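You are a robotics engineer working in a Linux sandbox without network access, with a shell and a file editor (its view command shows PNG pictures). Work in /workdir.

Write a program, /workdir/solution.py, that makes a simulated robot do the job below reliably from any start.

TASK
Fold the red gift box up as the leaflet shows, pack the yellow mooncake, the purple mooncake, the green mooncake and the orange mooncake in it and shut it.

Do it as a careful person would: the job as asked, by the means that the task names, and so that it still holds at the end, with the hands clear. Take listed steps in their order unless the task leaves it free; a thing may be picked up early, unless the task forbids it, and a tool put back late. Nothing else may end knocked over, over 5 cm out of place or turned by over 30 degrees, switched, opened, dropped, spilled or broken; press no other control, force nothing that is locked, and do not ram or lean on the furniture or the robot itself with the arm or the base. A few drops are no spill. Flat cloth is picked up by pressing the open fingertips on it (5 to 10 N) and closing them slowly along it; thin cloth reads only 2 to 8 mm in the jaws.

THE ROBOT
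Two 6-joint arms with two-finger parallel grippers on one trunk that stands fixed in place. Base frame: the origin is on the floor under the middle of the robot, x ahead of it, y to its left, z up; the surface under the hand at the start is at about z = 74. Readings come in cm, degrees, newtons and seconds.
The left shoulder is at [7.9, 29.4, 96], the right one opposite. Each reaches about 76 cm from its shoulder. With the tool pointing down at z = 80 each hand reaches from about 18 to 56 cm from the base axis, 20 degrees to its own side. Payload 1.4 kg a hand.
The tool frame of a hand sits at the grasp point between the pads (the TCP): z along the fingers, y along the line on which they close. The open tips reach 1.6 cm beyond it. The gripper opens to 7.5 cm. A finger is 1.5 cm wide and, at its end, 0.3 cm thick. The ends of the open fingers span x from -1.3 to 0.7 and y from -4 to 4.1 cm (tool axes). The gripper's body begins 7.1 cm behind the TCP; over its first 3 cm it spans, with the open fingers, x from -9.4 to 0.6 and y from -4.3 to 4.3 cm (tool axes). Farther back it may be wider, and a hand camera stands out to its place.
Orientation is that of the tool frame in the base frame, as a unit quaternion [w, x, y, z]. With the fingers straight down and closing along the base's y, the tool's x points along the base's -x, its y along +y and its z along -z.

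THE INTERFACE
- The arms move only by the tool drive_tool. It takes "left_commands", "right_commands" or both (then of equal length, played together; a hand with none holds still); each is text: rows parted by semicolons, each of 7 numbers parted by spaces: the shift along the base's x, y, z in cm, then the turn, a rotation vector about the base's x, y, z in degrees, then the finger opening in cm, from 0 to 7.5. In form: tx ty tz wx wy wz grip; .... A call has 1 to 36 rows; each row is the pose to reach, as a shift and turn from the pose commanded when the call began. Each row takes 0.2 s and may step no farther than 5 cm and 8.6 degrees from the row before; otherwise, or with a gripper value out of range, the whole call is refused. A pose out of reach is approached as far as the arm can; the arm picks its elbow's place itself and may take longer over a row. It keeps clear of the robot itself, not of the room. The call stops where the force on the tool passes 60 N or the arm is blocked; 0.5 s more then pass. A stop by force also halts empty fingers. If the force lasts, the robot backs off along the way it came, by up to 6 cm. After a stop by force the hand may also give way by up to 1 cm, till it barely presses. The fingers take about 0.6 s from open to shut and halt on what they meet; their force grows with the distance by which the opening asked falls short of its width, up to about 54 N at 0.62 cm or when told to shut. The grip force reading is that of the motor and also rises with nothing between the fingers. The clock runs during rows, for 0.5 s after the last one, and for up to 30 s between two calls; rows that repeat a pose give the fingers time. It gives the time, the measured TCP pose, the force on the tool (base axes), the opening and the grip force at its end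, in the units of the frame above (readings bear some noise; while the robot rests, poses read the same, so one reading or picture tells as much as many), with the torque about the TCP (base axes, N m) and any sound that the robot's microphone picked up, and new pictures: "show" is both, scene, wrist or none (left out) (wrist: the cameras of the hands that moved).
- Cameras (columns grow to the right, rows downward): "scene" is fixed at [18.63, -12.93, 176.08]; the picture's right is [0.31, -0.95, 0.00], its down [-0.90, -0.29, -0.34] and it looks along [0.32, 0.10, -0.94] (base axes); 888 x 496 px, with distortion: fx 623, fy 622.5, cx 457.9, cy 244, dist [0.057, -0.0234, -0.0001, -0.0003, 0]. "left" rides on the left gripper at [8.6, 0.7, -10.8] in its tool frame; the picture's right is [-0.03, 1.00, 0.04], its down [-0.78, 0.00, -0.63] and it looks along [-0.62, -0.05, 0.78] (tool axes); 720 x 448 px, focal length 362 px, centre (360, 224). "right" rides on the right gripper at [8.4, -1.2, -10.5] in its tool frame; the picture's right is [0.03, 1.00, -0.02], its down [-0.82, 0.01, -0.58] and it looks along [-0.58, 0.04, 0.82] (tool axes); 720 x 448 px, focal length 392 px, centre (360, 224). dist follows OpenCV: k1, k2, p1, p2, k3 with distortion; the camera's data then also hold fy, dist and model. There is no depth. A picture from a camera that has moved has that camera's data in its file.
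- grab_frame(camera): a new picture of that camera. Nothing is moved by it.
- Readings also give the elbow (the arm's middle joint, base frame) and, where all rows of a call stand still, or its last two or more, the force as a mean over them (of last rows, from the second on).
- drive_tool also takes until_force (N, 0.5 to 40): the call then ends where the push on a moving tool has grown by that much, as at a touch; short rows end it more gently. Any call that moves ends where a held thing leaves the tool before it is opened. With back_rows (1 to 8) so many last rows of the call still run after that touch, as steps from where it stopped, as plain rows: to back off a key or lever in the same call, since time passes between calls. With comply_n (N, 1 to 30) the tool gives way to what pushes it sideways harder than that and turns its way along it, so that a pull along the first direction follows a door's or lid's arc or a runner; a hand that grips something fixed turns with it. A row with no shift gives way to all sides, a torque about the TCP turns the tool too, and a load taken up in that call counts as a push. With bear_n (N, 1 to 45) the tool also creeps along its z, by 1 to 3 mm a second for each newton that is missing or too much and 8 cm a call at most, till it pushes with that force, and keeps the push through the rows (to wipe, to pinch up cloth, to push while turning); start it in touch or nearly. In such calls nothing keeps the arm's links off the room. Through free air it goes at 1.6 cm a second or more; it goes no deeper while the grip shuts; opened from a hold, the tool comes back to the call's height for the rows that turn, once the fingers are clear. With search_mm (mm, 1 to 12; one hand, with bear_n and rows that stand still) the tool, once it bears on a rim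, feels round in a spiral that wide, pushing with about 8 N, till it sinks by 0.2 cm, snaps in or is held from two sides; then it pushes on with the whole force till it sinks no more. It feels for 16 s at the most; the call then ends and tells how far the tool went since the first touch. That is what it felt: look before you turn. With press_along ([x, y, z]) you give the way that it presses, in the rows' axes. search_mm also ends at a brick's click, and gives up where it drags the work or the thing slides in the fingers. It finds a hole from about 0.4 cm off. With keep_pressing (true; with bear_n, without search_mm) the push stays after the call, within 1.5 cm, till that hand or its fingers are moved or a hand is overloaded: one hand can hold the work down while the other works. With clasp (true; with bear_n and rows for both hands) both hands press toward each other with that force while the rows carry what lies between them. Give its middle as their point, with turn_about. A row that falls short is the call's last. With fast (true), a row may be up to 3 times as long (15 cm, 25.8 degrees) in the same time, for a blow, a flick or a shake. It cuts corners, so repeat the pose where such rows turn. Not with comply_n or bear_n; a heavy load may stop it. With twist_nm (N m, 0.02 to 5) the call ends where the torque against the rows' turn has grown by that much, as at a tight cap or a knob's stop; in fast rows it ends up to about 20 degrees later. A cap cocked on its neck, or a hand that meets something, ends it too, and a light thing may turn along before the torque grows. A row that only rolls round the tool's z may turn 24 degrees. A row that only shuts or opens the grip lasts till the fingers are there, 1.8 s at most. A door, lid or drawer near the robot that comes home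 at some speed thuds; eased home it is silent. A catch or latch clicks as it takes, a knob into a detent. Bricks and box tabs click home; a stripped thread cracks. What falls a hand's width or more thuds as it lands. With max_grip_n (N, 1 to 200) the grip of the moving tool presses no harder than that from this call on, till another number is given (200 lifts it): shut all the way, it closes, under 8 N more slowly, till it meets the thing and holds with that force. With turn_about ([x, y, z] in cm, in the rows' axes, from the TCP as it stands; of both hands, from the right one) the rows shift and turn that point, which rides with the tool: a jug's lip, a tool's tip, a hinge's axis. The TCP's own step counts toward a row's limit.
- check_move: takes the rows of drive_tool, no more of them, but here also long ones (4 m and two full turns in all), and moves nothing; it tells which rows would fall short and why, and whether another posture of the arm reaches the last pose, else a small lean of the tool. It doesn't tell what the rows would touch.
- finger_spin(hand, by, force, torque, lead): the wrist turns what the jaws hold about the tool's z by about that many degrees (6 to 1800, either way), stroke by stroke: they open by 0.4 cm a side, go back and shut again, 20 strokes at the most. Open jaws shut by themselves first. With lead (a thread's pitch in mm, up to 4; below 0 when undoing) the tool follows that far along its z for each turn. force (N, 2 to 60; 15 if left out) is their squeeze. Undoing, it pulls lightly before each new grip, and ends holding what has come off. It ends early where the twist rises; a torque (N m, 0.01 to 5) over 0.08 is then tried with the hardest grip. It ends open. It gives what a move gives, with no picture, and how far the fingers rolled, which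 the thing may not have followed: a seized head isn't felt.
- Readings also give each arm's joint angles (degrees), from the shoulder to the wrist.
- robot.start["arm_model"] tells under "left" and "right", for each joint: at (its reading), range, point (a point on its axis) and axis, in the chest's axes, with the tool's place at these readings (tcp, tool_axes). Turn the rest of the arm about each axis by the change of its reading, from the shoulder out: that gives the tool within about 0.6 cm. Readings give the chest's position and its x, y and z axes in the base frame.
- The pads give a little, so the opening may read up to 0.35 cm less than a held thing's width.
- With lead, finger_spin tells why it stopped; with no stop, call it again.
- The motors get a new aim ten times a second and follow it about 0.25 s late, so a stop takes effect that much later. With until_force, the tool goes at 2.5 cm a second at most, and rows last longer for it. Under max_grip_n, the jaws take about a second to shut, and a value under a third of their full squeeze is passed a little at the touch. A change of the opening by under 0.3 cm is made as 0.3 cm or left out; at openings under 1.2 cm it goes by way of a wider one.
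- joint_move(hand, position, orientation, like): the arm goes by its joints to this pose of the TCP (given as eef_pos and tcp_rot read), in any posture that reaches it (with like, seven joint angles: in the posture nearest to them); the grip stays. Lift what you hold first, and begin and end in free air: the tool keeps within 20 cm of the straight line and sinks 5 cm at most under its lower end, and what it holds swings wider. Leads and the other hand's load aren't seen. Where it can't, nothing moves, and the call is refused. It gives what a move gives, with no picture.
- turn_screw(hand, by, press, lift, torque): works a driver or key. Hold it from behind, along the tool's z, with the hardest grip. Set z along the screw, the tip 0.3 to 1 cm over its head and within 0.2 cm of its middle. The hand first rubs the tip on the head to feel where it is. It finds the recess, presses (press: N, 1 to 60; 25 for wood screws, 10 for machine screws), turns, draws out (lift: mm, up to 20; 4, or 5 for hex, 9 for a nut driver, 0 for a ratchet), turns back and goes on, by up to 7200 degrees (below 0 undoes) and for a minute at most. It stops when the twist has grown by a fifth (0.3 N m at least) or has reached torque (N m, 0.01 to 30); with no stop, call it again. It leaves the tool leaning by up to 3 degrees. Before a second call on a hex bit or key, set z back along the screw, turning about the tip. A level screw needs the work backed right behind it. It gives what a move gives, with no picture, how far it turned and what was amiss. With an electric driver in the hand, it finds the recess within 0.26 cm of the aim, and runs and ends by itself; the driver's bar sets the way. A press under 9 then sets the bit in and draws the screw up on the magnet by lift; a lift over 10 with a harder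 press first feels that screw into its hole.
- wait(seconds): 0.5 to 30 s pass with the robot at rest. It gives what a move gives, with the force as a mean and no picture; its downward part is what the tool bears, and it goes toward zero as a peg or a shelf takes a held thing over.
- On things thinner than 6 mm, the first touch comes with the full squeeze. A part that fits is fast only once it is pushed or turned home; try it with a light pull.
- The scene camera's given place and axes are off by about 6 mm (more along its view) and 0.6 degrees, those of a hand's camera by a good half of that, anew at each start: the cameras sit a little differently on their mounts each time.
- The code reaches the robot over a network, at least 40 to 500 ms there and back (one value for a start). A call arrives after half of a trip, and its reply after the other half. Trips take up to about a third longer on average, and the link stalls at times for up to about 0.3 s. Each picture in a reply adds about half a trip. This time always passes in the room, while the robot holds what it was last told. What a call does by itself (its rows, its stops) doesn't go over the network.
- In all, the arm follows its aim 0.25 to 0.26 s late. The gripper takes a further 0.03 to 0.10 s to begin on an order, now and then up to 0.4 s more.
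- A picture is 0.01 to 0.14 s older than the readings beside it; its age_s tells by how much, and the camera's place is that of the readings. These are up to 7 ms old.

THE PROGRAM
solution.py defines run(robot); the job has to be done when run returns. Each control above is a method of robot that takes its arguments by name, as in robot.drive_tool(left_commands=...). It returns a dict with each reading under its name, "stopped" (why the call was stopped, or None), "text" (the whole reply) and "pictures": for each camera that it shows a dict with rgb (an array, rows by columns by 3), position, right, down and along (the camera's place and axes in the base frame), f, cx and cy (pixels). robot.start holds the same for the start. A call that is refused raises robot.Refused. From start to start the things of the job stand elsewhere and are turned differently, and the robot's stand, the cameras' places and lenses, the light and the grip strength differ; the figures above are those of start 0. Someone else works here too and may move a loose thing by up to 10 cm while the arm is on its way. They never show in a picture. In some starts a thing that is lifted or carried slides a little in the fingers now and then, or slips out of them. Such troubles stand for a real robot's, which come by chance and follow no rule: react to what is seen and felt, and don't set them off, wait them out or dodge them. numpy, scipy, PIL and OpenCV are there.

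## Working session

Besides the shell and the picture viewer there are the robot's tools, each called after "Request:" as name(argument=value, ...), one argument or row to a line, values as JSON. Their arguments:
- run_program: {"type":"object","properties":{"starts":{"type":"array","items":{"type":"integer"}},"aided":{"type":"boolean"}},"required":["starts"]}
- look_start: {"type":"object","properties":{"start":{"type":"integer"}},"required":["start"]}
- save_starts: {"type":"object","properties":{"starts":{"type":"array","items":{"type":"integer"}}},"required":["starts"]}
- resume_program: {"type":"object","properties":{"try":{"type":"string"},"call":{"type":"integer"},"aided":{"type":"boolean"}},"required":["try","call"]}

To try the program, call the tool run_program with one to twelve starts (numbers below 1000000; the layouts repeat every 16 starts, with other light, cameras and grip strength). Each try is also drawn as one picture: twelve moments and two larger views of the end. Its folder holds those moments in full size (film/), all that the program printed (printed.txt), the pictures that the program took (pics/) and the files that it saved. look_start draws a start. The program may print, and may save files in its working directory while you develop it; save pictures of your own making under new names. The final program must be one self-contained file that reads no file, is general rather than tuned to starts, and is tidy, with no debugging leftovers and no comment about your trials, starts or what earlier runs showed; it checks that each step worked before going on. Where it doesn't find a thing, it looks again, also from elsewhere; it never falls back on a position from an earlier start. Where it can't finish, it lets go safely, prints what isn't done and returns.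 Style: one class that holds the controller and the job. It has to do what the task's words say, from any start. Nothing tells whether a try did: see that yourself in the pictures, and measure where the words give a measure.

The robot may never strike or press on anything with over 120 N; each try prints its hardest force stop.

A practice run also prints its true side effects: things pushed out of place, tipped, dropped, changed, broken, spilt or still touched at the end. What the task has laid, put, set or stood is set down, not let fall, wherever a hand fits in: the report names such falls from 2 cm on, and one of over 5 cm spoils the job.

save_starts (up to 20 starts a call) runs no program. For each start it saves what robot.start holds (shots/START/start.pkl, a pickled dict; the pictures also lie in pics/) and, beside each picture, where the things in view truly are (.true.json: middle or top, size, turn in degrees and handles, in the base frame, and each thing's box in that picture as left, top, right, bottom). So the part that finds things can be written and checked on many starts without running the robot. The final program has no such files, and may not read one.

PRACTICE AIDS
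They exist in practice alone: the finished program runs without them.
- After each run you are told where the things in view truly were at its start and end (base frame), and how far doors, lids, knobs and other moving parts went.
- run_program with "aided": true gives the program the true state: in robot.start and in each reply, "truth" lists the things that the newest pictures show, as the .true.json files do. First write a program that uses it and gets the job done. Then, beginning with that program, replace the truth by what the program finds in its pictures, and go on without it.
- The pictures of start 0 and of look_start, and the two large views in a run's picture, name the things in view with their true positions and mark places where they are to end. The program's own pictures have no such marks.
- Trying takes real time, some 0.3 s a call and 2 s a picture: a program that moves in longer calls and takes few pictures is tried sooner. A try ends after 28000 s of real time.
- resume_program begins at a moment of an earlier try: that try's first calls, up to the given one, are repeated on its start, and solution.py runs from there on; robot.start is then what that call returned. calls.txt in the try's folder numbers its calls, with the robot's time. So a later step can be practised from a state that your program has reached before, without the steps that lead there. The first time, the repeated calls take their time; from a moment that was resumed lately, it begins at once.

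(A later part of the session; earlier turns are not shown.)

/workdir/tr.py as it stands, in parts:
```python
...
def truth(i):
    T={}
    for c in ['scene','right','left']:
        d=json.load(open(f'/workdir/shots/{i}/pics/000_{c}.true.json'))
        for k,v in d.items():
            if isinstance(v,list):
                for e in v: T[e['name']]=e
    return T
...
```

```bash
cd /workdir; D=$(ls -d runs/* | tail -1); cat $D/log.txt | sed 's/box \[0.  0.  0.2\] yaw -8. tilt 0//'
```

```text
 r p [-0.44 -2.44  0.28] e [-0.44 -0.44 -0.02] F [-1. -3. 26.] w 0.0  
--- front wall 0 8
in l p [-12.19   2.66   0.35] e [0.3  0.46 0.14] F [-4. -1.  3.] w 0.0  
3:(5.77 1.7|0.2) 6:(5.78 2.1|0.9) 9:(5.78 3.3|1.8) 13:(5.75 7.7|5.1) 18:(3.26 59.5|0.5) 24:(3.34 65.9|0.5) 30:(3.62 69.9|0.5) 40:(4.10 72.6|0.5)
look  
rel l p [-11.75   2.56   4.73] e [ 0.07  0.36 -0.03] F [ 2. -2. -0.] w 0.0  
under l p [-10.19   2.36   2.09] e [ 0.29  0.16 -0.12] F [-1.  0. -1.] w 0.0  
2 l p [-8.39  7.39  3.05] e [ 0.01  0.19 -0.16] F [ 1. -2. -2.] w 0.0  
rel l p [-12.54   7.4    2.53] e [-0.14  0.2  -0.18] F [ 2. -2. -1.] w 0.0  
0 l p [-6.31  7.3   3.11] e [ 0.09  0.1  -0.1 ] F [-2.  1. -0.] w 0.0  
rel l p [-10.61   7.5    2.59] e [-0.21  0.3  -0.11] F [ 2. -1. -0.] w 0.0  
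-1.5 l p [-4.81  7.31  3.18] e [ 0.09  0.11 -0.03] F [-3.  2.  1.] w 0.0  
rel l p [-9.15  7.36  2.6 ] e [-0.25  0.16 -0.11] F [ 2. -2. -1.] w 0.0  
-3 l p [-3.26  7.22  3.2 ] e [ 0.14  0.02 -0.01] F [-2.  2.  1.] w 0.0  
rel l p [-7.53  7.46  2.49] e [-0.13  0.26 -0.21] F [ 3. -0. -1.] w 0.0  
-4.5 l p [-1.82  7.26  3.22] e [0.08 0.06 0.01] F [-3.  2.  2.] w 0.0  
rel l p [-6.18  7.3   2.58] e [-0.28  0.1  -0.12] F [ 3. -1. -0.] w 0.0  
look  
wait l p [-10.6    7.21   3.04] e [-0.2   0.01 -0.17] F [ 2. -2. -2.] w 0.0  
-4.5 l p [-1.71  7.1   3.18] e [ 0.19 -0.1  -0.03] F [-3.  1.  0.] w 0.0  
wait l p [-1.95  7.25  3.13] e [-0.05  0.05 -0.08] F [-3.  2.  0.] w 0.0  
rel l p [-13.71   7.16   3.13] e [-0.23 -0.04 -0.07] F [ 2. -2. -1.] w 0.0  
--- left back ear 0 7
in l p [ 9.08 15.16  0.03] e [ 0.08 -0.06  0.12] F [4. 6. 1.] w 0.0  
3:(5.63 1.8|0.1) 6:(5.64 2.0|0.1) 9:(5.64 2.1|0.1) 13:(5.64 3.4|1.4) 18:(5.62 8.4|6.1) 24:(5.64 13.0|10.5) 30:(5.61 16.9|14.0) 40:(5.70 25.3|22.3)
look  lbe=22
rel l p [ 8.97 14.58  4.14] e [-0.03 -0.07 -0.09] F [ 2. -1. -1.] w 0.0  lbe=6
under l p [ 8.9  14.97  1.74] e [-0.1   1.75 -0.16] F [-1.  5.  0.] w 0.0  lbe=17
2 l p [ 8.91 14.38  2.93] e [-0.09  2.88  0.02] F [-4.  8.  2.] w 0.0  lbe=30
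rel l p [ 8.63 15.84  1.89] e [-0.37  0.34 -0.51] F [ 5. -0. -1.] w 0.0  lbe=11
0 l p [9.   9.49 3.09] e [-0.   -0.01  0.18] F [-6.  2.  1.] w 0.0  lbe=11
rel l p [ 8.7  13.89  1.96] e [-0.3   0.39 -0.45] F [ 6. -2. -2.] w 0.0  lbe=11
-1.5 l p [8.99 7.9  3.  ] e [-0.01 -0.1   0.09] F [-6.  3.  1.] w 0.0  lbe=11
rel l p [ 8.73 12.23  1.84] e [-0.27  0.23 -0.57] F [ 6. -1. -0.] w 0.0  lbe=11
-3 l p [9.09 6.42 3.04] e [ 0.09 -0.08  0.13] F [-6.  3.  0.] w 0.0  lbe=11
rel l p [ 8.89 10.72  1.93] e [-0.11  0.22 -0.48] F [ 6. -1. -0.] w 0.0  lbe=11
-4.5 l p [9.05 4.87 2.96] e [ 0.05 -0.13  0.05] F [-7.  2. -0.] w 0.0  lbe=11
rel l p [8.87 9.29 1.9 ] e [-0.13  0.29 -0.51] F [ 6. -2. -1.] w 0.0  lbe=11
look  lbe=11
wait l p [ 8.95 13.71  2.21] e [-0.05  0.21 -0.7 ] F [ 6. -2. -2.] w 0.0  lbe=11
-4.5 l p [9.02 4.88 3.06] e [ 0.02 -0.12  0.15] F [-7.  3.  0.] w 0.0  lbe=11
wait l p [8.87 4.9  3.08] e [-0.13 -0.1   0.17] F [-5.  3.  0.] w 0.0  lbe=11
rel l p [ 8.77 16.57  2.39] e [-0.23  0.34 -0.52] F [ 4.  0. -2.] w 0.0  lbe=11
look  lbe=11
```

```bash
cd /workdir; ls; ls runs; cat lib.py; cat solution.py
```

```text
__pycache__
col.py
lib.py
mont.py
pics
runs
shots
solution.py
start0
t1.py
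t2.py
t3.py
tr.py
v
003_start0
004_start4
005_start4
006_start4
007_start4
008_start0
009_start0
010_start0
011_start6
012_start6
013_start0
014_start0
import numpy as np, pickle, os, time
from scipy.spatial.transform import Rotation as Rot
np.set_printoptions(suppress=True,linewidth=200,precision=2)
def q2R(q): return Rot.from_quat([q[1],q[2],q[3],q[0]]).as_matrix()
def R2q(R):
    q=Rot.from_matrix(R).as_quat(); return [float(q[3]),float(q[0]),float(q[1]),float(q[2])]
DOWN=np.diag([-1.,1,-1])
def rot(ax,d): return Rot.from_euler(ax,d,degrees=True).as_matrix()
def rv(R): return Rot.from_matrix(R).as_rotvec(degrees=True)
def vr(v): return Rot.from_rotvec(np.array(v,float),degrees=True).as_matrix()
def proj(p,P):
    d=np.asarray(P)-p['position']; z=d@p['along']; x=d@p['right']/z; y=d@p['down']/z
    if 'dist' in p:
        k1,k2,p1,p2,k3=p['dist']; r=x*x+y*y; g=1+k1*r+k2*r*r+k3*r**3
        x,y=x*g+2*p1*x*y+p2*(r+2*x*x),y*g+p1*(r+2*y*y)+2*p2*x*y
    return np.stack([p['f']*x+p['cx'],p.get('fy',p['f'])*y+p['cy']],-1)
def fk_model(m,q):
    R=np.eye(3);t=np.zeros(3)
    for a,p,q0,qi in zip(m['axis'],m['point'],m['at'],q):
        a=np.array(a);p=np.array(p)
        if not a.any(): continue
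        Ri=vr(a/np.linalg.norm(a)*(qi-q0))
        t=t+R@(p-Ri@p);R=R@Ri
    return R@np.array(m['tcp'])+t, R@np.array(m['tool_axes']).T
class Dev:
    def __init__(s,robot):
        s.robot=robot; s.r=robot.start; s.f=open('log.txt','w'); s.rec=[]
        s.cmd={h:s.pose(h) for h in ('left','right')}
        s.g={h:min(7.5,max(0,s.r[h+'_width'])) for h in s.cmd}
        s.T={}; s.note(s.r)
    def log(s,*a): print(*a,file=s.f,flush=True)
    def note(s,r):
        for e in r.get('truth',[]): s.T[e['name'].replace('red gift box ','')]=e
    def pose(s,h): return np.array(s.r[h+'_eef_pos']),q2R(s.r[h+'_tcp_rot'])
    def keep(s,r,kind):
        s.r=r; s.note(r)
        s.rec.append(dict(kind=kind,cmd=dict(s.cmd),r={k:v for k,v in r.items() if k!='pictures'}))
    def save(s): pickle.dump(s.rec,open('rec.pkl','wb'))
    def jm(s,h,p,R):
        try:
            r=s.robot.joint_move(hand=h,position=list(map(float,p)),orientation=R2q(R))
            s.cmd[h]=(np.array(p,float),R); s.keep(r,'jm'); return True
        except s.robot.Refused as e: s.log('refused',e); return False
    def play(s,paths,**kw):
        n=max(len(v) for v in paths.values())
        for i in range(0,n,36):
            a={}
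            for h,v in paths.items():
                v=(v+[v[-1]]*n)[:n][i:i+36]; p0,R0=s.cmd[h]
                a[h+'_commands']=';'.join(' '.join('%.3f'%x for x in [*(p-p0),*rv(R@R0.T),g]) for p,R,g in v)
                s.cmd[h]=v[-1][:2]; s.g[h]=v[-1][2]
            r=s.robot.drive_tool(**a,**kw); s.keep(r,'drive')
            extra={k:v for k,v in r.items() if not k.startswith(('left_','right_','chest')) and 'allow a turn' not in k and k not in('text','t','truth','pictures') and v}
            if extra: s.log('   !!',extra)
            if r['stopped']: break
        return r
    def path(s,h,pts,v=2.,w=6.):
        p0,R0=s.cmd[h]; g0=s.g[h]; out=[]
        for pt in pts:
            p,R,g=(list(pt)+[None,None])[:3]
            p=p0 if p is None else np.array(p,float); R=R0 if R is None else R; g=g0 if g is None else g
            d=rv(R@R0.T); n=int(max(1,np.ceil(max(np.linalg.norm(p-p0)/v,np.linalg.norm(d)/w))))
            out+=[(p0+(p-p0)*k/n,vr(d*k/n)@R0,g) for k in range(1,n+1)]
            p0,R0,g0=p,R,g
        return out
    def go(s,h,p=None,R=None,g=None,v=2.,w=6.,**kw):
        return s.play({h:s.path(h,[(p,R,g)],v,w)},**kw)
    def show(s,h,tag=''):
        p,R=s.pose(h);r=s.r
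        s.log(tag,h[0],'p',p,'e',p-s.cmd[h][0],'er',np.round(rv(R@s.cmd[h][1].T),1),'F',r[h+'_wrist_force'],'w',r[h+'_width'],'q',np.delete(r[h+'_joint angles'],2))
    def pic(s,c):
        r=s.robot.grab_frame(camera=c); s.note(r)
        s.rec.append(dict(kind='pic',cam=c,pic=r['pictures'][c],truth=r.get('truth'),cmd=dict(s.cmd),r={k:v for k,v in s.r.items() if k!='pictures'}))
        return r['pictures'][c]

SIDE={'left':1,'right':-1}
LO=np.array([-148,-88,-88,-178,-88,-118.]);HI=np.array([148,118,85,-2,88,118.])
FORE=np.hypot(24.5,6);BEND=np.arctan2(6,24.5)
def Rx(a): c,s=np.cos(a),np.sin(a); return np.array([[1,0,0],[0,c,-s],[0,s,c]])
def Ry(a): c,s=np.cos(a),np.sin(a); return np.array([[c,0,s],[0,1,0],[-s,0,c]])
def Rz(a): c,s=np.cos(a),np.sin(a); return np.array([[c,-s,0],[s,c,0],[0,0,1]])
def joints(h,r):
    q=r[h+'_joint angles'];k=SIDE[h]
    return np.array([-k*q[0],q[1],q[3]-90,q[4]-90,k*(q[5]-90),k*q[6]])
def fk(h,a,full=False):
    a=np.radians(a);R1=Rz(a[0]);B=np.array([6,30*SIDE[h],96.]);S=B+R1@[2,0,0]
    E=S+R1@Ry(a[1])@[0,0,26.4];F=E+R1@Ry(a[1]+a[2])@[24.5,0,6]
    R4=R1@Ry(a[1]+a[2]+a[3]);W=F+R4@[0,0,-7.4];R=R4@Rx(a[4])@Rz(a[5])@DOWN
    p=W+R@[4.4,0,16.63]
    if full: return p,R,[B,S,E,F,W,W],[R1[:,2],R1[:,1],R1[:,1],R1[:,1],R4[:,0],-R[:,2]]
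    return p,R
def jac(h,a,pt=None):
    p,R,P,A=fk(h,a,True)
    if pt is not None: p=pt
    return np.array([np.r_[np.cross(x,p-o),x] for o,x in zip(P,A)]).T
def ik(h,p,R):
    W=p-R@[4.4,0,16.63]-[6,30*SIDE[h],96.];a1=np.arctan2(W[1],W[0])
    M=Rz(-a1)@R@DOWN
    a5=-np.arcsin(np.clip(M[1,2],-1,1));ph=np.arctan2(M[0,2],M[2,2]);a6=np.arctan2(M[1,0],M[1,1])
    x=np.hypot(W[0],W[1])-2+7.4*np.sin(ph);z=W[2]+7.4*np.cos(ph);D=np.hypot(x,z)
    c=(D*D-26.4**2-FORE**2)/(2*26.4*FORE)
    if abs(c)>1: return np.full(6,np.nan)
    e=np.arccos(c);a2=np.arctan2(x,z)-np.arctan2(FORE*np.sin(e),26.4+FORE*c);a3=e-np.pi/2+BEND
    return np.degrees([a1,a2,a3,ph-a2-a3,a5,a6])
def margin(h,p,R):
    a=ik(h,np.array(p,float),R)
    return -99 if np.isnan(a[0]) else min((a-LO).min(),(HI-a).min(),a[2]+76)

DEAD=np.array([.38,1.2,.9,.7,.4,.55]);KP=np.array([80,80,80,10,10,10.])
L,Rr='left','right'
TIP=np.array([0,0,1.6])
class Dev2(Dev):
    """poses are finger-tip poses in the box frame (z=0 on the table)"""
    def __init__(s,robot):
        super().__init__(robot)
        s.B=np.eye(3);s.o=np.zeros(3);s.off={h:np.zeros(3) for h in SIDE}
        s.sg={h:np.zeros(6) for h in SIDE};s.des=dict(s.cmd);s.F={h:np.zeros(3) for h in SIDE}
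        s.n=0
    def keep(s,r,kind):
        super().keep(r,kind)
    def dump(s,name):
        pickle.dump({k:getattr(s,k) for k in('cmd','g','B','o','off','sg','des','F')},open(name+'.state','wb'));s.log('== state',name,'t',s.r['t'])
    def load(s,f): s.__dict__.update(pickle.load(open(f,'rb')))
    def frame(s):
        b=s.T['red gift box'];s.B=rot('z',b['yaw']+90);s.o=np.array([*b['centre'][:2],b['foot_top_z'][0]])
    def tip(s,h,pose=None):
        p,R=pose or s.pose(h);return s.B.T@(p+R@TIP-s.o-s.off[h]),s.B.T@R
    def world(s,h,p,R):
        R=s.B@R;return s.o+s.off[h]+s.B@np.array(p,float)-R@TIP,R
    def rows(s,h,pts,v,w):
        p0,R0=s.tip(h,s.des[h]);g0=s.g[h];F0=s.F[h];out=[]
        for pt in pts:
            p,R,g,F=(list(pt)+[None]*3)[:4]
            p=p0 if p is None else np.array(p,float); R=R0 if R is None else R; g=g0 if g is None else g; F=F0 if F is None else np.array(F,float)
            d=rv(R@R0.T); n=int(max(1,np.ceil(max(np.linalg.norm(p-p0)/v,np.linalg.norm(d)/w,np.linalg.norm(F-F0)/2))))
            out+=[(p0+(p-p0)*k/n,vr(d*k/n)@R0,g0+(g-g0)*k/n,F0+(F-F0)*k/n) for k in range(1,n+1)]
            p0,R0,g0,F0=p,R,g,F
        return out
    def comp(s,h,rows):
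        out=[];a0=ik(h,*s.des[h])
        for p,R,g,F in rows:
            P=s.world(h,p,R);a=ik(h,*P)
            if margin(h,*P)<0: s.log('LIMIT',h,p,a)
            if np.isnan(a[0]): out.append((*P,g));s.des[h]=P;continue
            s.sg[h]=np.clip(s.sg[h]+np.nan_to_num(a-a0)/0.4,-1,1);a0=a
            tau=jac(h,a,P[0]+P[1]@TIP)[:3].T@(s.B@F)/100
            out.append((*fk(h,a+DEAD*s.sg[h]+np.degrees(tau/KP)),g));s.des[h]=P;s.F[h]=F
        return out
    def mv(s,h,*pts,v=1.5,w=5,**kw):
        return s.play({h:s.comp(h,s.rows(h,pts,v,w))},**kw)
    def mv2(s,pl,pr,v=1.5,w=5,**kw):
        return s.play({h:s.comp(h,s.rows(h,p,v,w)) for h,p in((L,pl),(Rr,pr))},**kw)
    def angles(s):
        o={}
        for e in s.r.get('truth',[]):
            n=e['name'].replace('red gift box ','')
            if 'now' in e: o[''.join(x[0] for x in n.split())]=round(e['now'])
            elif n=='red gift box': b='box %s yaw %d tilt %d'%(np.round(s.B.T@(e['centre']-s.o),1),e['yaw'],e['tilt'])
        return b+' '+' '.join('%s=%d'%kv for kv in sorted(o.items()) if kv[1]) if o else ''
    def st(s,h,tag=''):
        p,R=s.tip(h);pd,Rd=s.tip(h,s.des[h])
        s.log(tag,h[0],'p',p,'e',p-pd,'F',np.round(s.B.T@s.r[h+'_wrist_force'],0),'w',s.r[h+'_width'],s.angles())
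    def look(s,*cams):
        t={}
        for c in cams:
            s.pic(c)
            for e in s.rec[-1]['truth'] or []: t[e['name']]=e
        s.r=dict(s.r,truth=list(t.values()));s.log('look',s.angles())
def ori(yaw=0,lean=0,toward=0):
    """finger pointing down, yawed; then leaned so that the tip points toward azimuth `toward`"""
    t=np.radians(toward);return vr(np.array([np.sin(t),-np.cos(t),0])*lean)@rot('z',yaw)@DOWN
Z=np.array([0,0,1.])
def ang(d,n): return d.T[n]['now']
import sys; sys.path.insert(0,'/workdir')
from lib import *
def run(robot):
    d=Dev2(robot);d.frame()
    d.mv2([([-9,20,12],ori(0),0)],[([0,-4,12],ori(30,35,90),0),([0,-2,3],)],v=3)
    d.mv(Rr,([0,-2,0.3],));d.mv(Rr,(None,None,None,[0,0,-20]));d.st(Rr)
    def test(name,H,u,Ln,R,g,F):
        d.log('---',name,g,F)
        H=np.array(H,float);u=np.array(u,float)
        H=H-R[:,1]*np.sign(R[:,1]@u)*g/2
        d.mv(L,(H+u*(Ln+1.2)+8*Z,R,g,[0,0,0]),(H+u*(Ln+1.2)+Z,))
        d.mv(L,(H+u*(Ln+1.2)-.3*Z,),v=.5);H[2]=d.tip(L)[0][2]
        d.mv(L,(H+u*(Ln-2.5),None,None,-1.5*Z),v=.5);d.pic(L)
        Ln=(d.tip(L)[0]-H)@u
        d.mv(L,(H+u*Ln,None,None,-F*u-2*Z),v=1);d.st(L,'in')
        out=[]
        for a in (3,6,9,13,18,24,30,40):
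            t=np.radians(a);e=u*np.cos(t)+Z*np.sin(t);d.mv(L,(H+e*Ln,None,None,-e*F),v=.25)
            p=d.tip(L)[0]-H;out.append('%d:(%.2f %.1f|%.1f)'%(a,np.hypot(p@u,p[2]),np.degrees(np.arctan2(p[2],p@u)),ang(d,name)))
        d.log(*out);d.look(L)
        d.mv(L,(H+e*(Ln+1.),None,None,0*Z));d.st(L,'rel')
        d.mv(L,(H+u*(Ln+1)+.7*Z,),(H+u*(Ln-.5)+.7*Z,),(H+u*(Ln-2)+2*Z,),v=.5);d.st(L,'under')
        if u[0]: H[1]+=5
        for x in (2,0,-1.5,-3,-4.5):
            d.mv(L,(H+u*x+Z*3,None,None,0*Z),v=.7);d.st(L,x)
            d.mv(L,(H+u*(x+4)+Z*2.5,));d.st(L,'rel')
        d.mv(L,(H+u*4+Z*3,));d.look(L)
        d.keep(robot.wait(seconds=10),'w');d.st(L,'wait')
        d.mv(L,(H+u*x+Z*3,));d.st(L,x)
        d.keep(robot.wait(seconds=10),'w');d.st(L,'wait')
        d.mv(L,(H+u*(Ln+1)+Z*3,));d.st(L,'rel')
        d.mv(L,(H+u*(Ln+1)+Z*9,))
    test('front wall',[-6.4,2.2,0],[-1,0,0],6.3,ori(-90,5,0),0,8)
    test('left back ear',[9,9.5,0],[0,1,0],6,ori(0,5,-90),0,7)
    d.look(Rr)
    d.save()
```

```bash
cd /workdir; cat col.py; cat tr.py; cat mont.py; ls shots shots/0 shots/0/pics v
```

```text
from lib import *
def line(a,b,r0,r1,n): return np.c_[np.linspace(a,b,n),np.linspace(r0,r1,n)]
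FING=np.vstack([line([.3,.2,1.35],[-.6,1.2,-5],.25,1.2,9),line([-.4,.2,1.35],[-5,1,-3.8],.25,1.,9),line([-1.2,.5,-1],[-2.8,1.2,-5],.5,1.2,4),line([-6.5,1.1,-5.1],[-8.3,1.1,-5.4],1.1,1.1,2),[[-4.6,1.2,-5.4,1.2]]])
PLATE=np.array([[x,y,-7.4,1.2] for x in(-.6,-3.1,-5.7,-8.2) for y in(-3.2,-1.1,1.1,3.2)])
MOT=line([-4.4,0,-10.5],[-4.4,0,-18],3.,3.,4)
CAM=np.vstack([line([0,0,-11.7],[7,0,-11.7],.8,.8,5),[[9,0,-11.7,1.8]]])
WR=np.vstack([line([6,0,-7.4],[8,0,-7.4],3.4,3.4,2),line([0,-1,0],[0,1,0],3.6,3.6,2),[[3,0,-3,3]]])
FA=line([3,0,6],[22,0,6],3.3,3.,8)
UA=line([0,0,0],[0,0,26.4],4.2,4.5,9)
def spheres(h,a,g):
    p,R,P,A=fk(h,a,True);ar=np.radians(a);R1=Rz(ar[0])
    f1=FING+[0,g/2,0,0];f2=f1*[1,-1,1,1];c=CAM.copy();c[:,1]=SIDE[h]*(c[:,0]+4.4)/13
    parts=[('fing',np.vstack([f1,f2]),p,R),('plate',PLATE,p,R),('mot',MOT,p,R),('cam',c,p,R),('wr',WR,P[3],R1@Ry(ar[1:4].sum())),('fa',FA,P[2],R1@Ry(ar[1:3].sum())),('ua',UA,P[1],R1@Ry(ar[1]))]
    return {n:np.c_[S[:,:3]@Q.T+o,S[:,3]] for n,S,o,Q in parts}
def gap(A,B):
    return {(n,m):(np.linalg.norm(a[:,None,:3]-b[None,:,:3],axis=2)-a[:,None,3]-b[None,:,3]).min() for n,a in A.items() for m,b in B.items()}
def beam(S):
    o={}
    for n,a in S.items():
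        if n=='ua': continue
        q=np.c_[a[:,0]-16.6,np.maximum(a[:,2]-85.8,77.5-a[:,2]),np.abs(a[:,1])-42.7]
        o[n]=(np.linalg.norm(np.maximum(q,0),axis=1)+np.minimum(q.max(1),0)-a[:,3]).min()
    return o
def least(G):
    n=min(G,key=G.get);return n,round(float(G[n]),1)
def pair(o,yaw,l,r):
    B=rot('z',yaw);S={};out=[]
    for h,(p,R,g) in((L,l),(Rr,r)):
        R=B@R;p=np.array(o)+B@np.array(p,float)-R@TIP;a=ik(h,p,R);S[h]=spheres(h,a,g)
        out+=[np.round(a),least(beam(S[h]))]
    return least(gap(S[L],S[Rr])),*out
import json,pickle,numpy as np
def truth(i):
    T={}
    for c in ['scene','right','left']:
        d=json.load(open(f'/workdir/shots/{i}/pics/000_{c}.true.json'))
        for k,v in d.items():
            if isinstance(v,list):
                for e in v: T[e['name']]=e
    return T
def start(i): return pickle.load(open(f'/workdir/shots/{i}/start.pkl','rb'))
import cv2,numpy as np,sys
def mont(files,out='/workdir/v/m.png',cols=2,w=None,flip=True):
    ims=[]
    for f in files:
        im=cv2.imread(f)
        if flip and ('_left' in f or '_right' in f): im=np.ascontiguousarray(im[::-1,::-1])
        im=np.clip(255*(im/255.)**0.75,0,255).astype(np.uint8)
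        if w: im=cv2.resize(im,(w,int(im.shape[0]*w/im.shape[1])),interpolation=cv2.INTER_AREA)
        cv2.putText(im,'/'.join(f.split('/')[-3::2]),(4,14),0,0.5,(0,255,255),1)
        ims.append(im)
    H=max(i.shape[0] for i in ims);W=max(i.shape[1] for i in ims)
    rows=(len(ims)+cols-1)//cols
    m=np.zeros((rows*H,cols*W,3),np.uint8)
    for k,i in enumerate(ims): m[k//cols*H:k//cols*H+i.shape[0],k%cols*W:k%cols*W+i.shape[1]]=i
    cv2.imwrite(out,m)
if __name__=='__main__':
    mont(sys.argv[3:],cols=int(sys.argv[1]),w=int(sys.argv[2]) or None)
shots:
0
1
10
11
12
13
14
15
16
17
18
19
2
20
21
22
23
3
4
5
6
7
8
9

shots/0:
pics
start.pkl

shots/0/pics:
000_left.json
000_left.png
000_left.true.json
000_right.json
000_right.png
000_right.true.json
000_scene.json
000_scene.png
000_scene.true.json

v:
leaf.png
m.png
rect.png
```

View /workdir/start0/pics/000_scene.png

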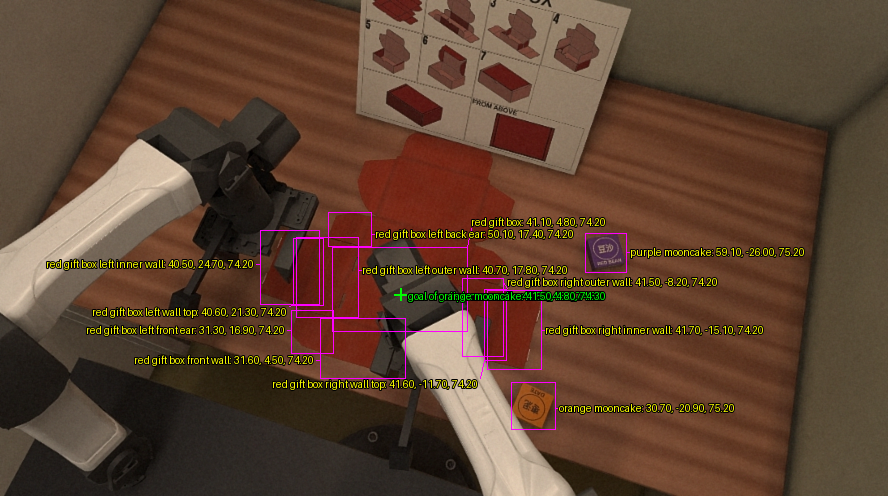

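View /workdir/v/leaf.png

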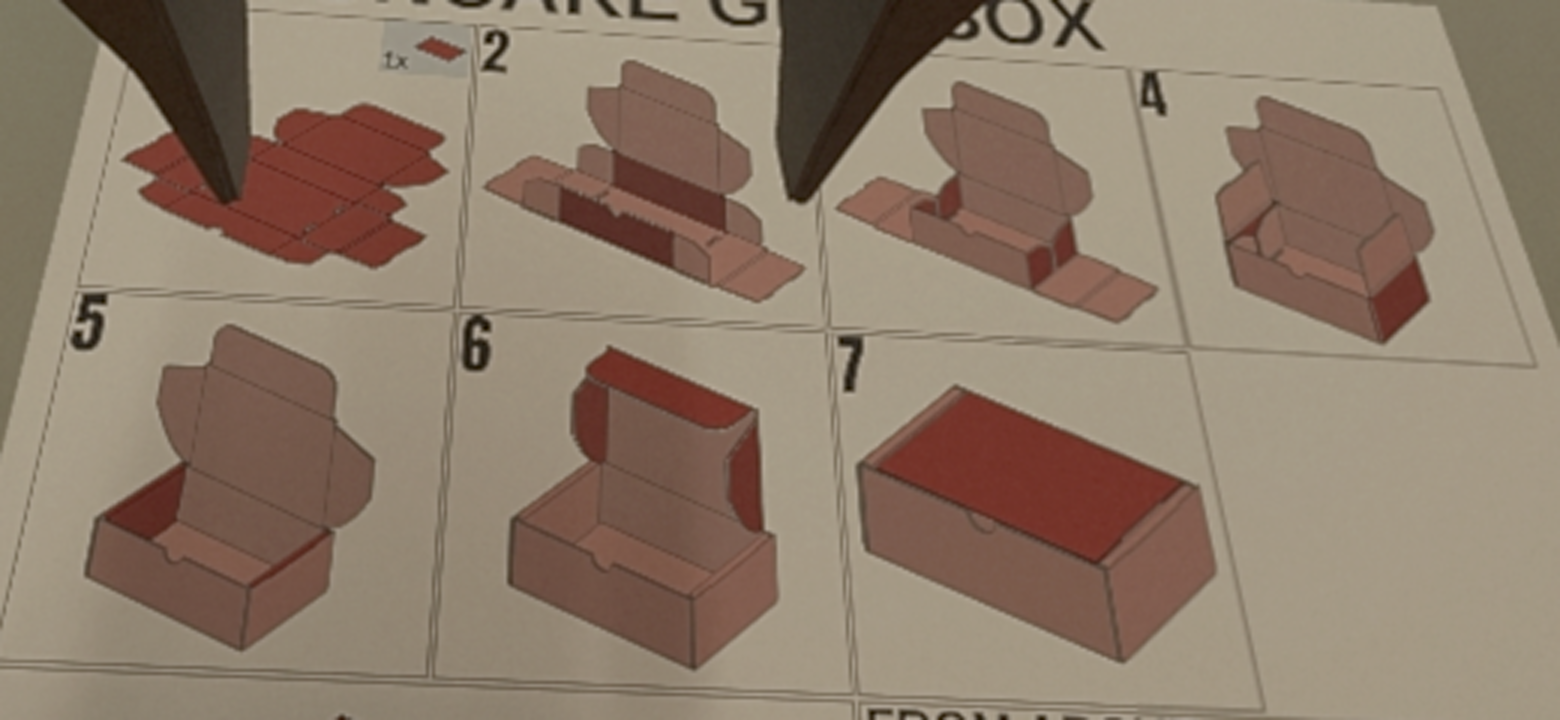

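```bash
cd /workdir; cat runs/014_start0/log.txt; cat runs/013_start0/log.txt | head -60; python3 -c "
from tr import *
import json
T=truth(0)
for k,v in T.items(): print(json.dumps(v))
"
```

```text
 r p [-0.44 -2.44  0.28] e [-0.44 -0.44 -0.02] F [-1. -3. 26.] w 0.0 box [0.  0.  0.2] yaw -88 tilt 0 
--- front wall 0 8
in l p [-12.19   2.66   0.35] e [0.3  0.46 0.14] F [-4. -1.  3.] w 0.0 box [0.  0.  0.2] yaw -88 tilt 0 
3:(5.77 1.7|0.2) 6:(5.78 2.1|0.9) 9:(5.78 3.3|1.8) 13:(5.75 7.7|5.1) 18:(3.26 59.5|0.5) 24:(3.34 65.9|0.5) 30:(3.62 69.9|0.5) 40:(4.10 72.6|0.5)
look box [0.  0.  0.2] yaw -88 tilt 0 
rel l p [-11.75   2.56   4.73] e [ 0.07  0.36 -0.03] F [ 2. -2. -0.] w 0.0 box [0.  0.  0.2] yaw -88 tilt 0 
under l p [-10.19   2.36   2.09] e [ 0.29  0.16 -0.12] F [-1.  0. -1.] w 0.0 box [0.  0.  0.2] yaw -88 tilt 0 
2 l p [-8.39  7.39  3.05] e [ 0.01  0.19 -0.16] F [ 1. -2. -2.] w 0.0 box [0.  0.  0.2] yaw -88 tilt 0 
rel l p [-12.54   7.4    2.53] e [-0.14  0.2  -0.18] F [ 2. -2. -1.] w 0.0 box [0.  0.  0.2] yaw -88 tilt 0 
0 l p [-6.31  7.3   3.11] e [ 0.09  0.1  -0.1 ] F [-2.  1. -0.] w 0.0 box [0.  0.  0.2] yaw -88 tilt 0 
rel l p [-10.61   7.5    2.59] e [-0.21  0.3  -0.11] F [ 2. -1. -0.] w 0.0 box [0.  0.  0.2] yaw -88 tilt 0 
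-1.5 l p [-4.81  7.31  3.18] e [ 0.09  0.11 -0.03] F [-3.  2.  1.] w 0.0 box [0.  0.  0.2] yaw -88 tilt 0 
rel l p [-9.15  7.36  2.6 ] e [-0.25  0.16 -0.11] F [ 2. -2. -1.] w 0.0 box [0.  0.  0.2] yaw -88 tilt 0 
-3 l p [-3.26  7.22  3.2 ] e [ 0.14  0.02 -0.01] F [-2.  2.  1.] w 0.0 box [0.  0.  0.2] yaw -88 tilt 0 
rel l p [-7.53  7.46  2.49] e [-0.13  0.26 -0.21] F [ 3. -0. -1.] w 0.0 box [0.  0.  0.2] yaw -88 tilt 0 
-4.5 l p [-1.82  7.26  3.22] e [0.08 0.06 0.01] F [-3.  2.  2.] w 0.0 box [0.  0.  0.2] yaw -88 tilt 0 
rel l p [-6.18  7.3   2.58] e [-0.28  0.1  -0.12] F [ 3. -1. -0.] w 0.0 box [0.  0.  0.2] yaw -88 tilt 0 
look box [0.  0.  0.2] yaw -88 tilt 0 
wait l p [-10.6    7.21   3.04] e [-0.2   0.01 -0.17] F [ 2. -2. -2.] w 0.0 box [0.  0.  0.2] yaw -88 tilt 0 
-4.5 l p [-1.71  7.1   3.18] e [ 0.19 -0.1  -0.03] F [-3.  1.  0.] w 0.0 box [0.  0.  0.2] yaw -88 tilt 0 
wait l p [-1.95  7.25  3.13] e [-0.05  0.05 -0.08] F [-3.  2.  0.] w 0.0 box [0.  0.  0.2] yaw -88 tilt 0 
rel l p [-13.71   7.16   3.13] e [-0.23 -0.04 -0.07] F [ 2. -2. -1.] w 0.0 box [0.  0.  0.2] yaw -88 tilt 0 
--- left back ear 0 7
in l p [ 9.08 15.16  0.03] e [ 0.08 -0.06  0.12] F [4. 6. 1.] w 0.0 box [0.  0.  0.2] yaw -88 tilt 0 
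3:(5.63 1.8|0.1) 6:(5.64 2.0|0.1) 9:(5.64 2.1|0.1) 13:(5.64 3.4|1.4) 18:(5.62 8.4|6.1) 24:(5.64 13.0|10.5) 30:(5.61 16.9|14.0) 40:(5.70 25.3|22.3)
look box [0.  0.  0.2] yaw -88 tilt 0 lbe=22
rel l p [ 8.97 14.58  4.14] e [-0.03 -0.07 -0.09] F [ 2. -1. -1.] w 0.0 box [0.  0.  0.2] yaw -88 tilt 0 lbe=6
under l p [ 8.9  14.97  1.74] e [-0.1   1.75 -0.16] F [-1.  5.  0.] w 0.0 box [0.  0.  0.2] yaw -88 tilt 0 lbe=17
2 l p [ 8.91 14.38  2.93] e [-0.09  2.88  0.02] F [-4.  8.  2.] w 0.0 box [0.  0.  0.2] yaw -88 tilt 0 lbe=30
rel l p [ 8.63 15.84  1.89] e [-0.37  0.34 -0.51] F [ 5. -0. -1.] w 0.0 box [0.  0.  0.2] yaw -88 tilt 0 lbe=11
0 l p [9.   9.49 3.09] e [-0.   -0.01  0.18] F [-6.  2.  1.] w 0.0 box [0.  0.  0.2] yaw -88 tilt 0 lbe=11
rel l p [ 8.7  13.89  1.96] e [-0.3   0.39 -0.45] F [ 6. -2. -2.] w 0.0 box [0.  0.  0.2] yaw -88 tilt 0 lbe=11
-1.5 l p [8.99 7.9  3.  ] e [-0.01 -0.1   0.09] F [-6.  3.  1.] w 0.0 box [0.  0.  0.2] yaw -88 tilt 0 lbe=11
rel l p [ 8.73 12.23  1.84] e [-0.27  0.23 -0.57] F [ 6. -1. -0.] w 0.0 box [0.  0.  0.2] yaw -88 tilt 0 lbe=11
-3 l p [9.09 6.42 3.04] e [ 0.09 -0.08  0.13] F [-6.  3.  0.] w 0.0 box [0.  0.  0.2] yaw -88 tilt 0 lbe=11
rel l p [ 8.89 10.72  1.93] e [-0.11  0.22 -0.48] F [ 6. -1. -0.] w 0.0 box [0.  0.  0.2] yaw -88 tilt 0 lbe=11
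-4.5 l p [9.05 4.87 2.96] e [ 0.05 -0.13  0.05] F [-7.  2. -0.] w 0.0 box [0.  0.  0.2] yaw -88 tilt 0 lbe=11
rel l p [8.87 9.29 1.9 ] e [-0.13  0.29 -0.51] F [ 6. -2. -1.] w 0.0 box [0.  0.  0.2] yaw -88 tilt 0 lbe=11
look box [0.  0.  0.2] yaw -88 tilt 0 lbe=11
wait l p [ 8.95 13.71  2.21] e [-0.05  0.21 -0.7 ] F [ 6. -2. -2.] w 0.0 box [0.  0.  0.2] yaw -88 tilt 0 lbe=11
-4.5 l p [9.02 4.88 3.06] e [ 0.02 -0.12  0.15] F [-7.  3.  0.] w 0.0 box [0.  0.  0.2] yaw -88 tilt 0 lbe=11
wait l p [8.87 4.9  3.08] e [-0.13 -0.1   0.17] F [-5.  3.  0.] w 0.0 box [0.  0.  0.2] yaw -88 tilt 0 lbe=11
rel l p [ 8.77 16.57  2.39] e [-0.23  0.34 -0.52] F [ 4.  0. -2.] w 0.0 box [0.  0.  0.2] yaw -88 tilt 0 lbe=11
look box [0.  0.  0.2] yaw -88 tilt 0 lbe=11
207.0692856311798
{"name": "red gift box", "centre": [41.1, 4.8, 74.2], "size": [19.6, 12.8, 0.3], "yaw": -88.0, "tilt": 0, "foot_top_z": [74.0, 74.3], "box": [124, 67, 336, 188]}
{"name": "yellow mooncake", "centre": [48.2, 31.4, 75.2], "size": [5.3, 5.3, 2.4], "yaw": -49.0, "tilt": 0, "foot_top_z": [74.0, 76.4], "box": [450, 172, 522, 231]}
{"name": "red gift box inside", "top": [41.5, 4.8, 74.3], "size": [15.2, 10.1], "yaw": -88.0}
{"name": "purple mooncake", "centre": [59.1, -26.0, 75.2], "size": [5.3, 5.3, 2.4], "yaw": -62.0, "tilt": 0, "foot_top_z": [74.0, 76.4], "box": [12, 226, 81, 274]}
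{"name": "green mooncake", "centre": [50.6, 41.9, 75.2], "size": [5.3, 5.3, 2.4], "yaw": 158.0, "tilt": 0, "foot_top_z": [74.0, 76.4], "box": [538, 198, 618, 259]}
{"name": "orange mooncake", "centre": [30.7, -20.9, 75.2], "size": [5.3, 5.3, 2.4], "yaw": 83.0, "tilt": 0, "foot_top_z": [74.0, 76.4]}
{"name": "red gift box right front ear", "centre": [32.0, -7.8, 74.2], "handles": [[32.5, -10.1, 74.2]], "moves": "turns", "axis": [-1.0, -0.03, 0.0], "pivot": [31.7, -5.0, 74.2], "now": -0.0, "shut_open": [90.0, 0.0], "box": [43, 0, 125, 67]}
{"name": "red gift box front wall", "centre": [31.6, 4.5, 74.2], "moves": "turns", "axis": [-0.03, 1.0, 0.0], "pivot": [34.7, 4.6, 74.2], "now": 0.0, "shut_open": [90.0, 0.0], "box": [99, 0, 324, 70]}
{"name": "red gift box left front ear", "centre": [31.3, 16.9, 74.2], "handles": [[31.6, 19.2, 74.2]], "moves": "turns", "axis": [1.0, 0.03, 0.0], "pivot": [31.2, 14.0, 74.2], "now": -0.0, "shut_open": [90.0, 0.0], "box": [317, 0, 389, 65]}
{"name": "red gift box left wall top", "centre": [40.6, 21.3, 74.2], "moves": "turns", "axis": [1.0, 0.03, 0.0], "pivot": [40.6, 20.9, 74.2], "now": 0.0, "shut_open": [90.0, 0.0], "box": [392, 70, 403, 187]}
{"name": "red gift box left outer wall", "centre": [40.7, 17.8, 74.2], "moves": "turns", "axis": [1.0, 0.03, 0.0], "pivot": [40.8, 14.6, 74.2], "now": 0.0, "shut_open": [90.0, 0.0], "box": [326, 65, 397, 190]}
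{"name": "red gift box left inner wall", "centre": [40.5, 24.7, 74.2], "handles": [[40.4, 27.0, 74.2]], "moves": "turns", "axis": [1.0, 0.03, 0.0], "pivot": [40.6, 21.6, 74.2], "now": 0.0, "shut_open": [90.0, 0.0], "box": [398, 70, 472, 187]}
{"name": "red gift box right outer wall", "centre": [41.5, -8.2, 74.2], "moves": "turns", "axis": [-1.0, -0.03, 0.0], "pivot": [41.4, -5.0, 74.2], "now": 0.0, "shut_open": [90.0, 0.0], "box": [62, 68, 170, 185]}
{"name": "red gift box right wall top", "centre": [41.6, -11.7, 74.2], "moves": "turns", "axis": [-1.0, -0.03, 0.0], "pivot": [41.6, -11.3, 74.2], "now": 0.0, "shut_open": [90.0, 0.0], "box": [58, 73, 119, 181]}
{"name": "red gift box right inner wall", "centre": [41.7, -15.1, 74.2], "handles": [[41.7, -17.4, 74.2]], "moves": "turns", "axis": [-1.0, -0.03, 0.0], "pivot": [41.6, -12.0, 74.2], "now": 0.0, "shut_open": [90.0, 0.0], "box": [3, 73, 114, 181]}
{"name": "red gift box left back ear", "centre": [50.1, 17.4, 74.2], "handles": [[49.7, 19.8, 74.2]], "moves": "turns", "axis": [1.0, 0.03, 0.0], "pivot": [50.4, 14.6, 74.2], "now": 0.0, "shut_open": [90.0, 0.0], "box": [333, 189, 386, 230]}
```

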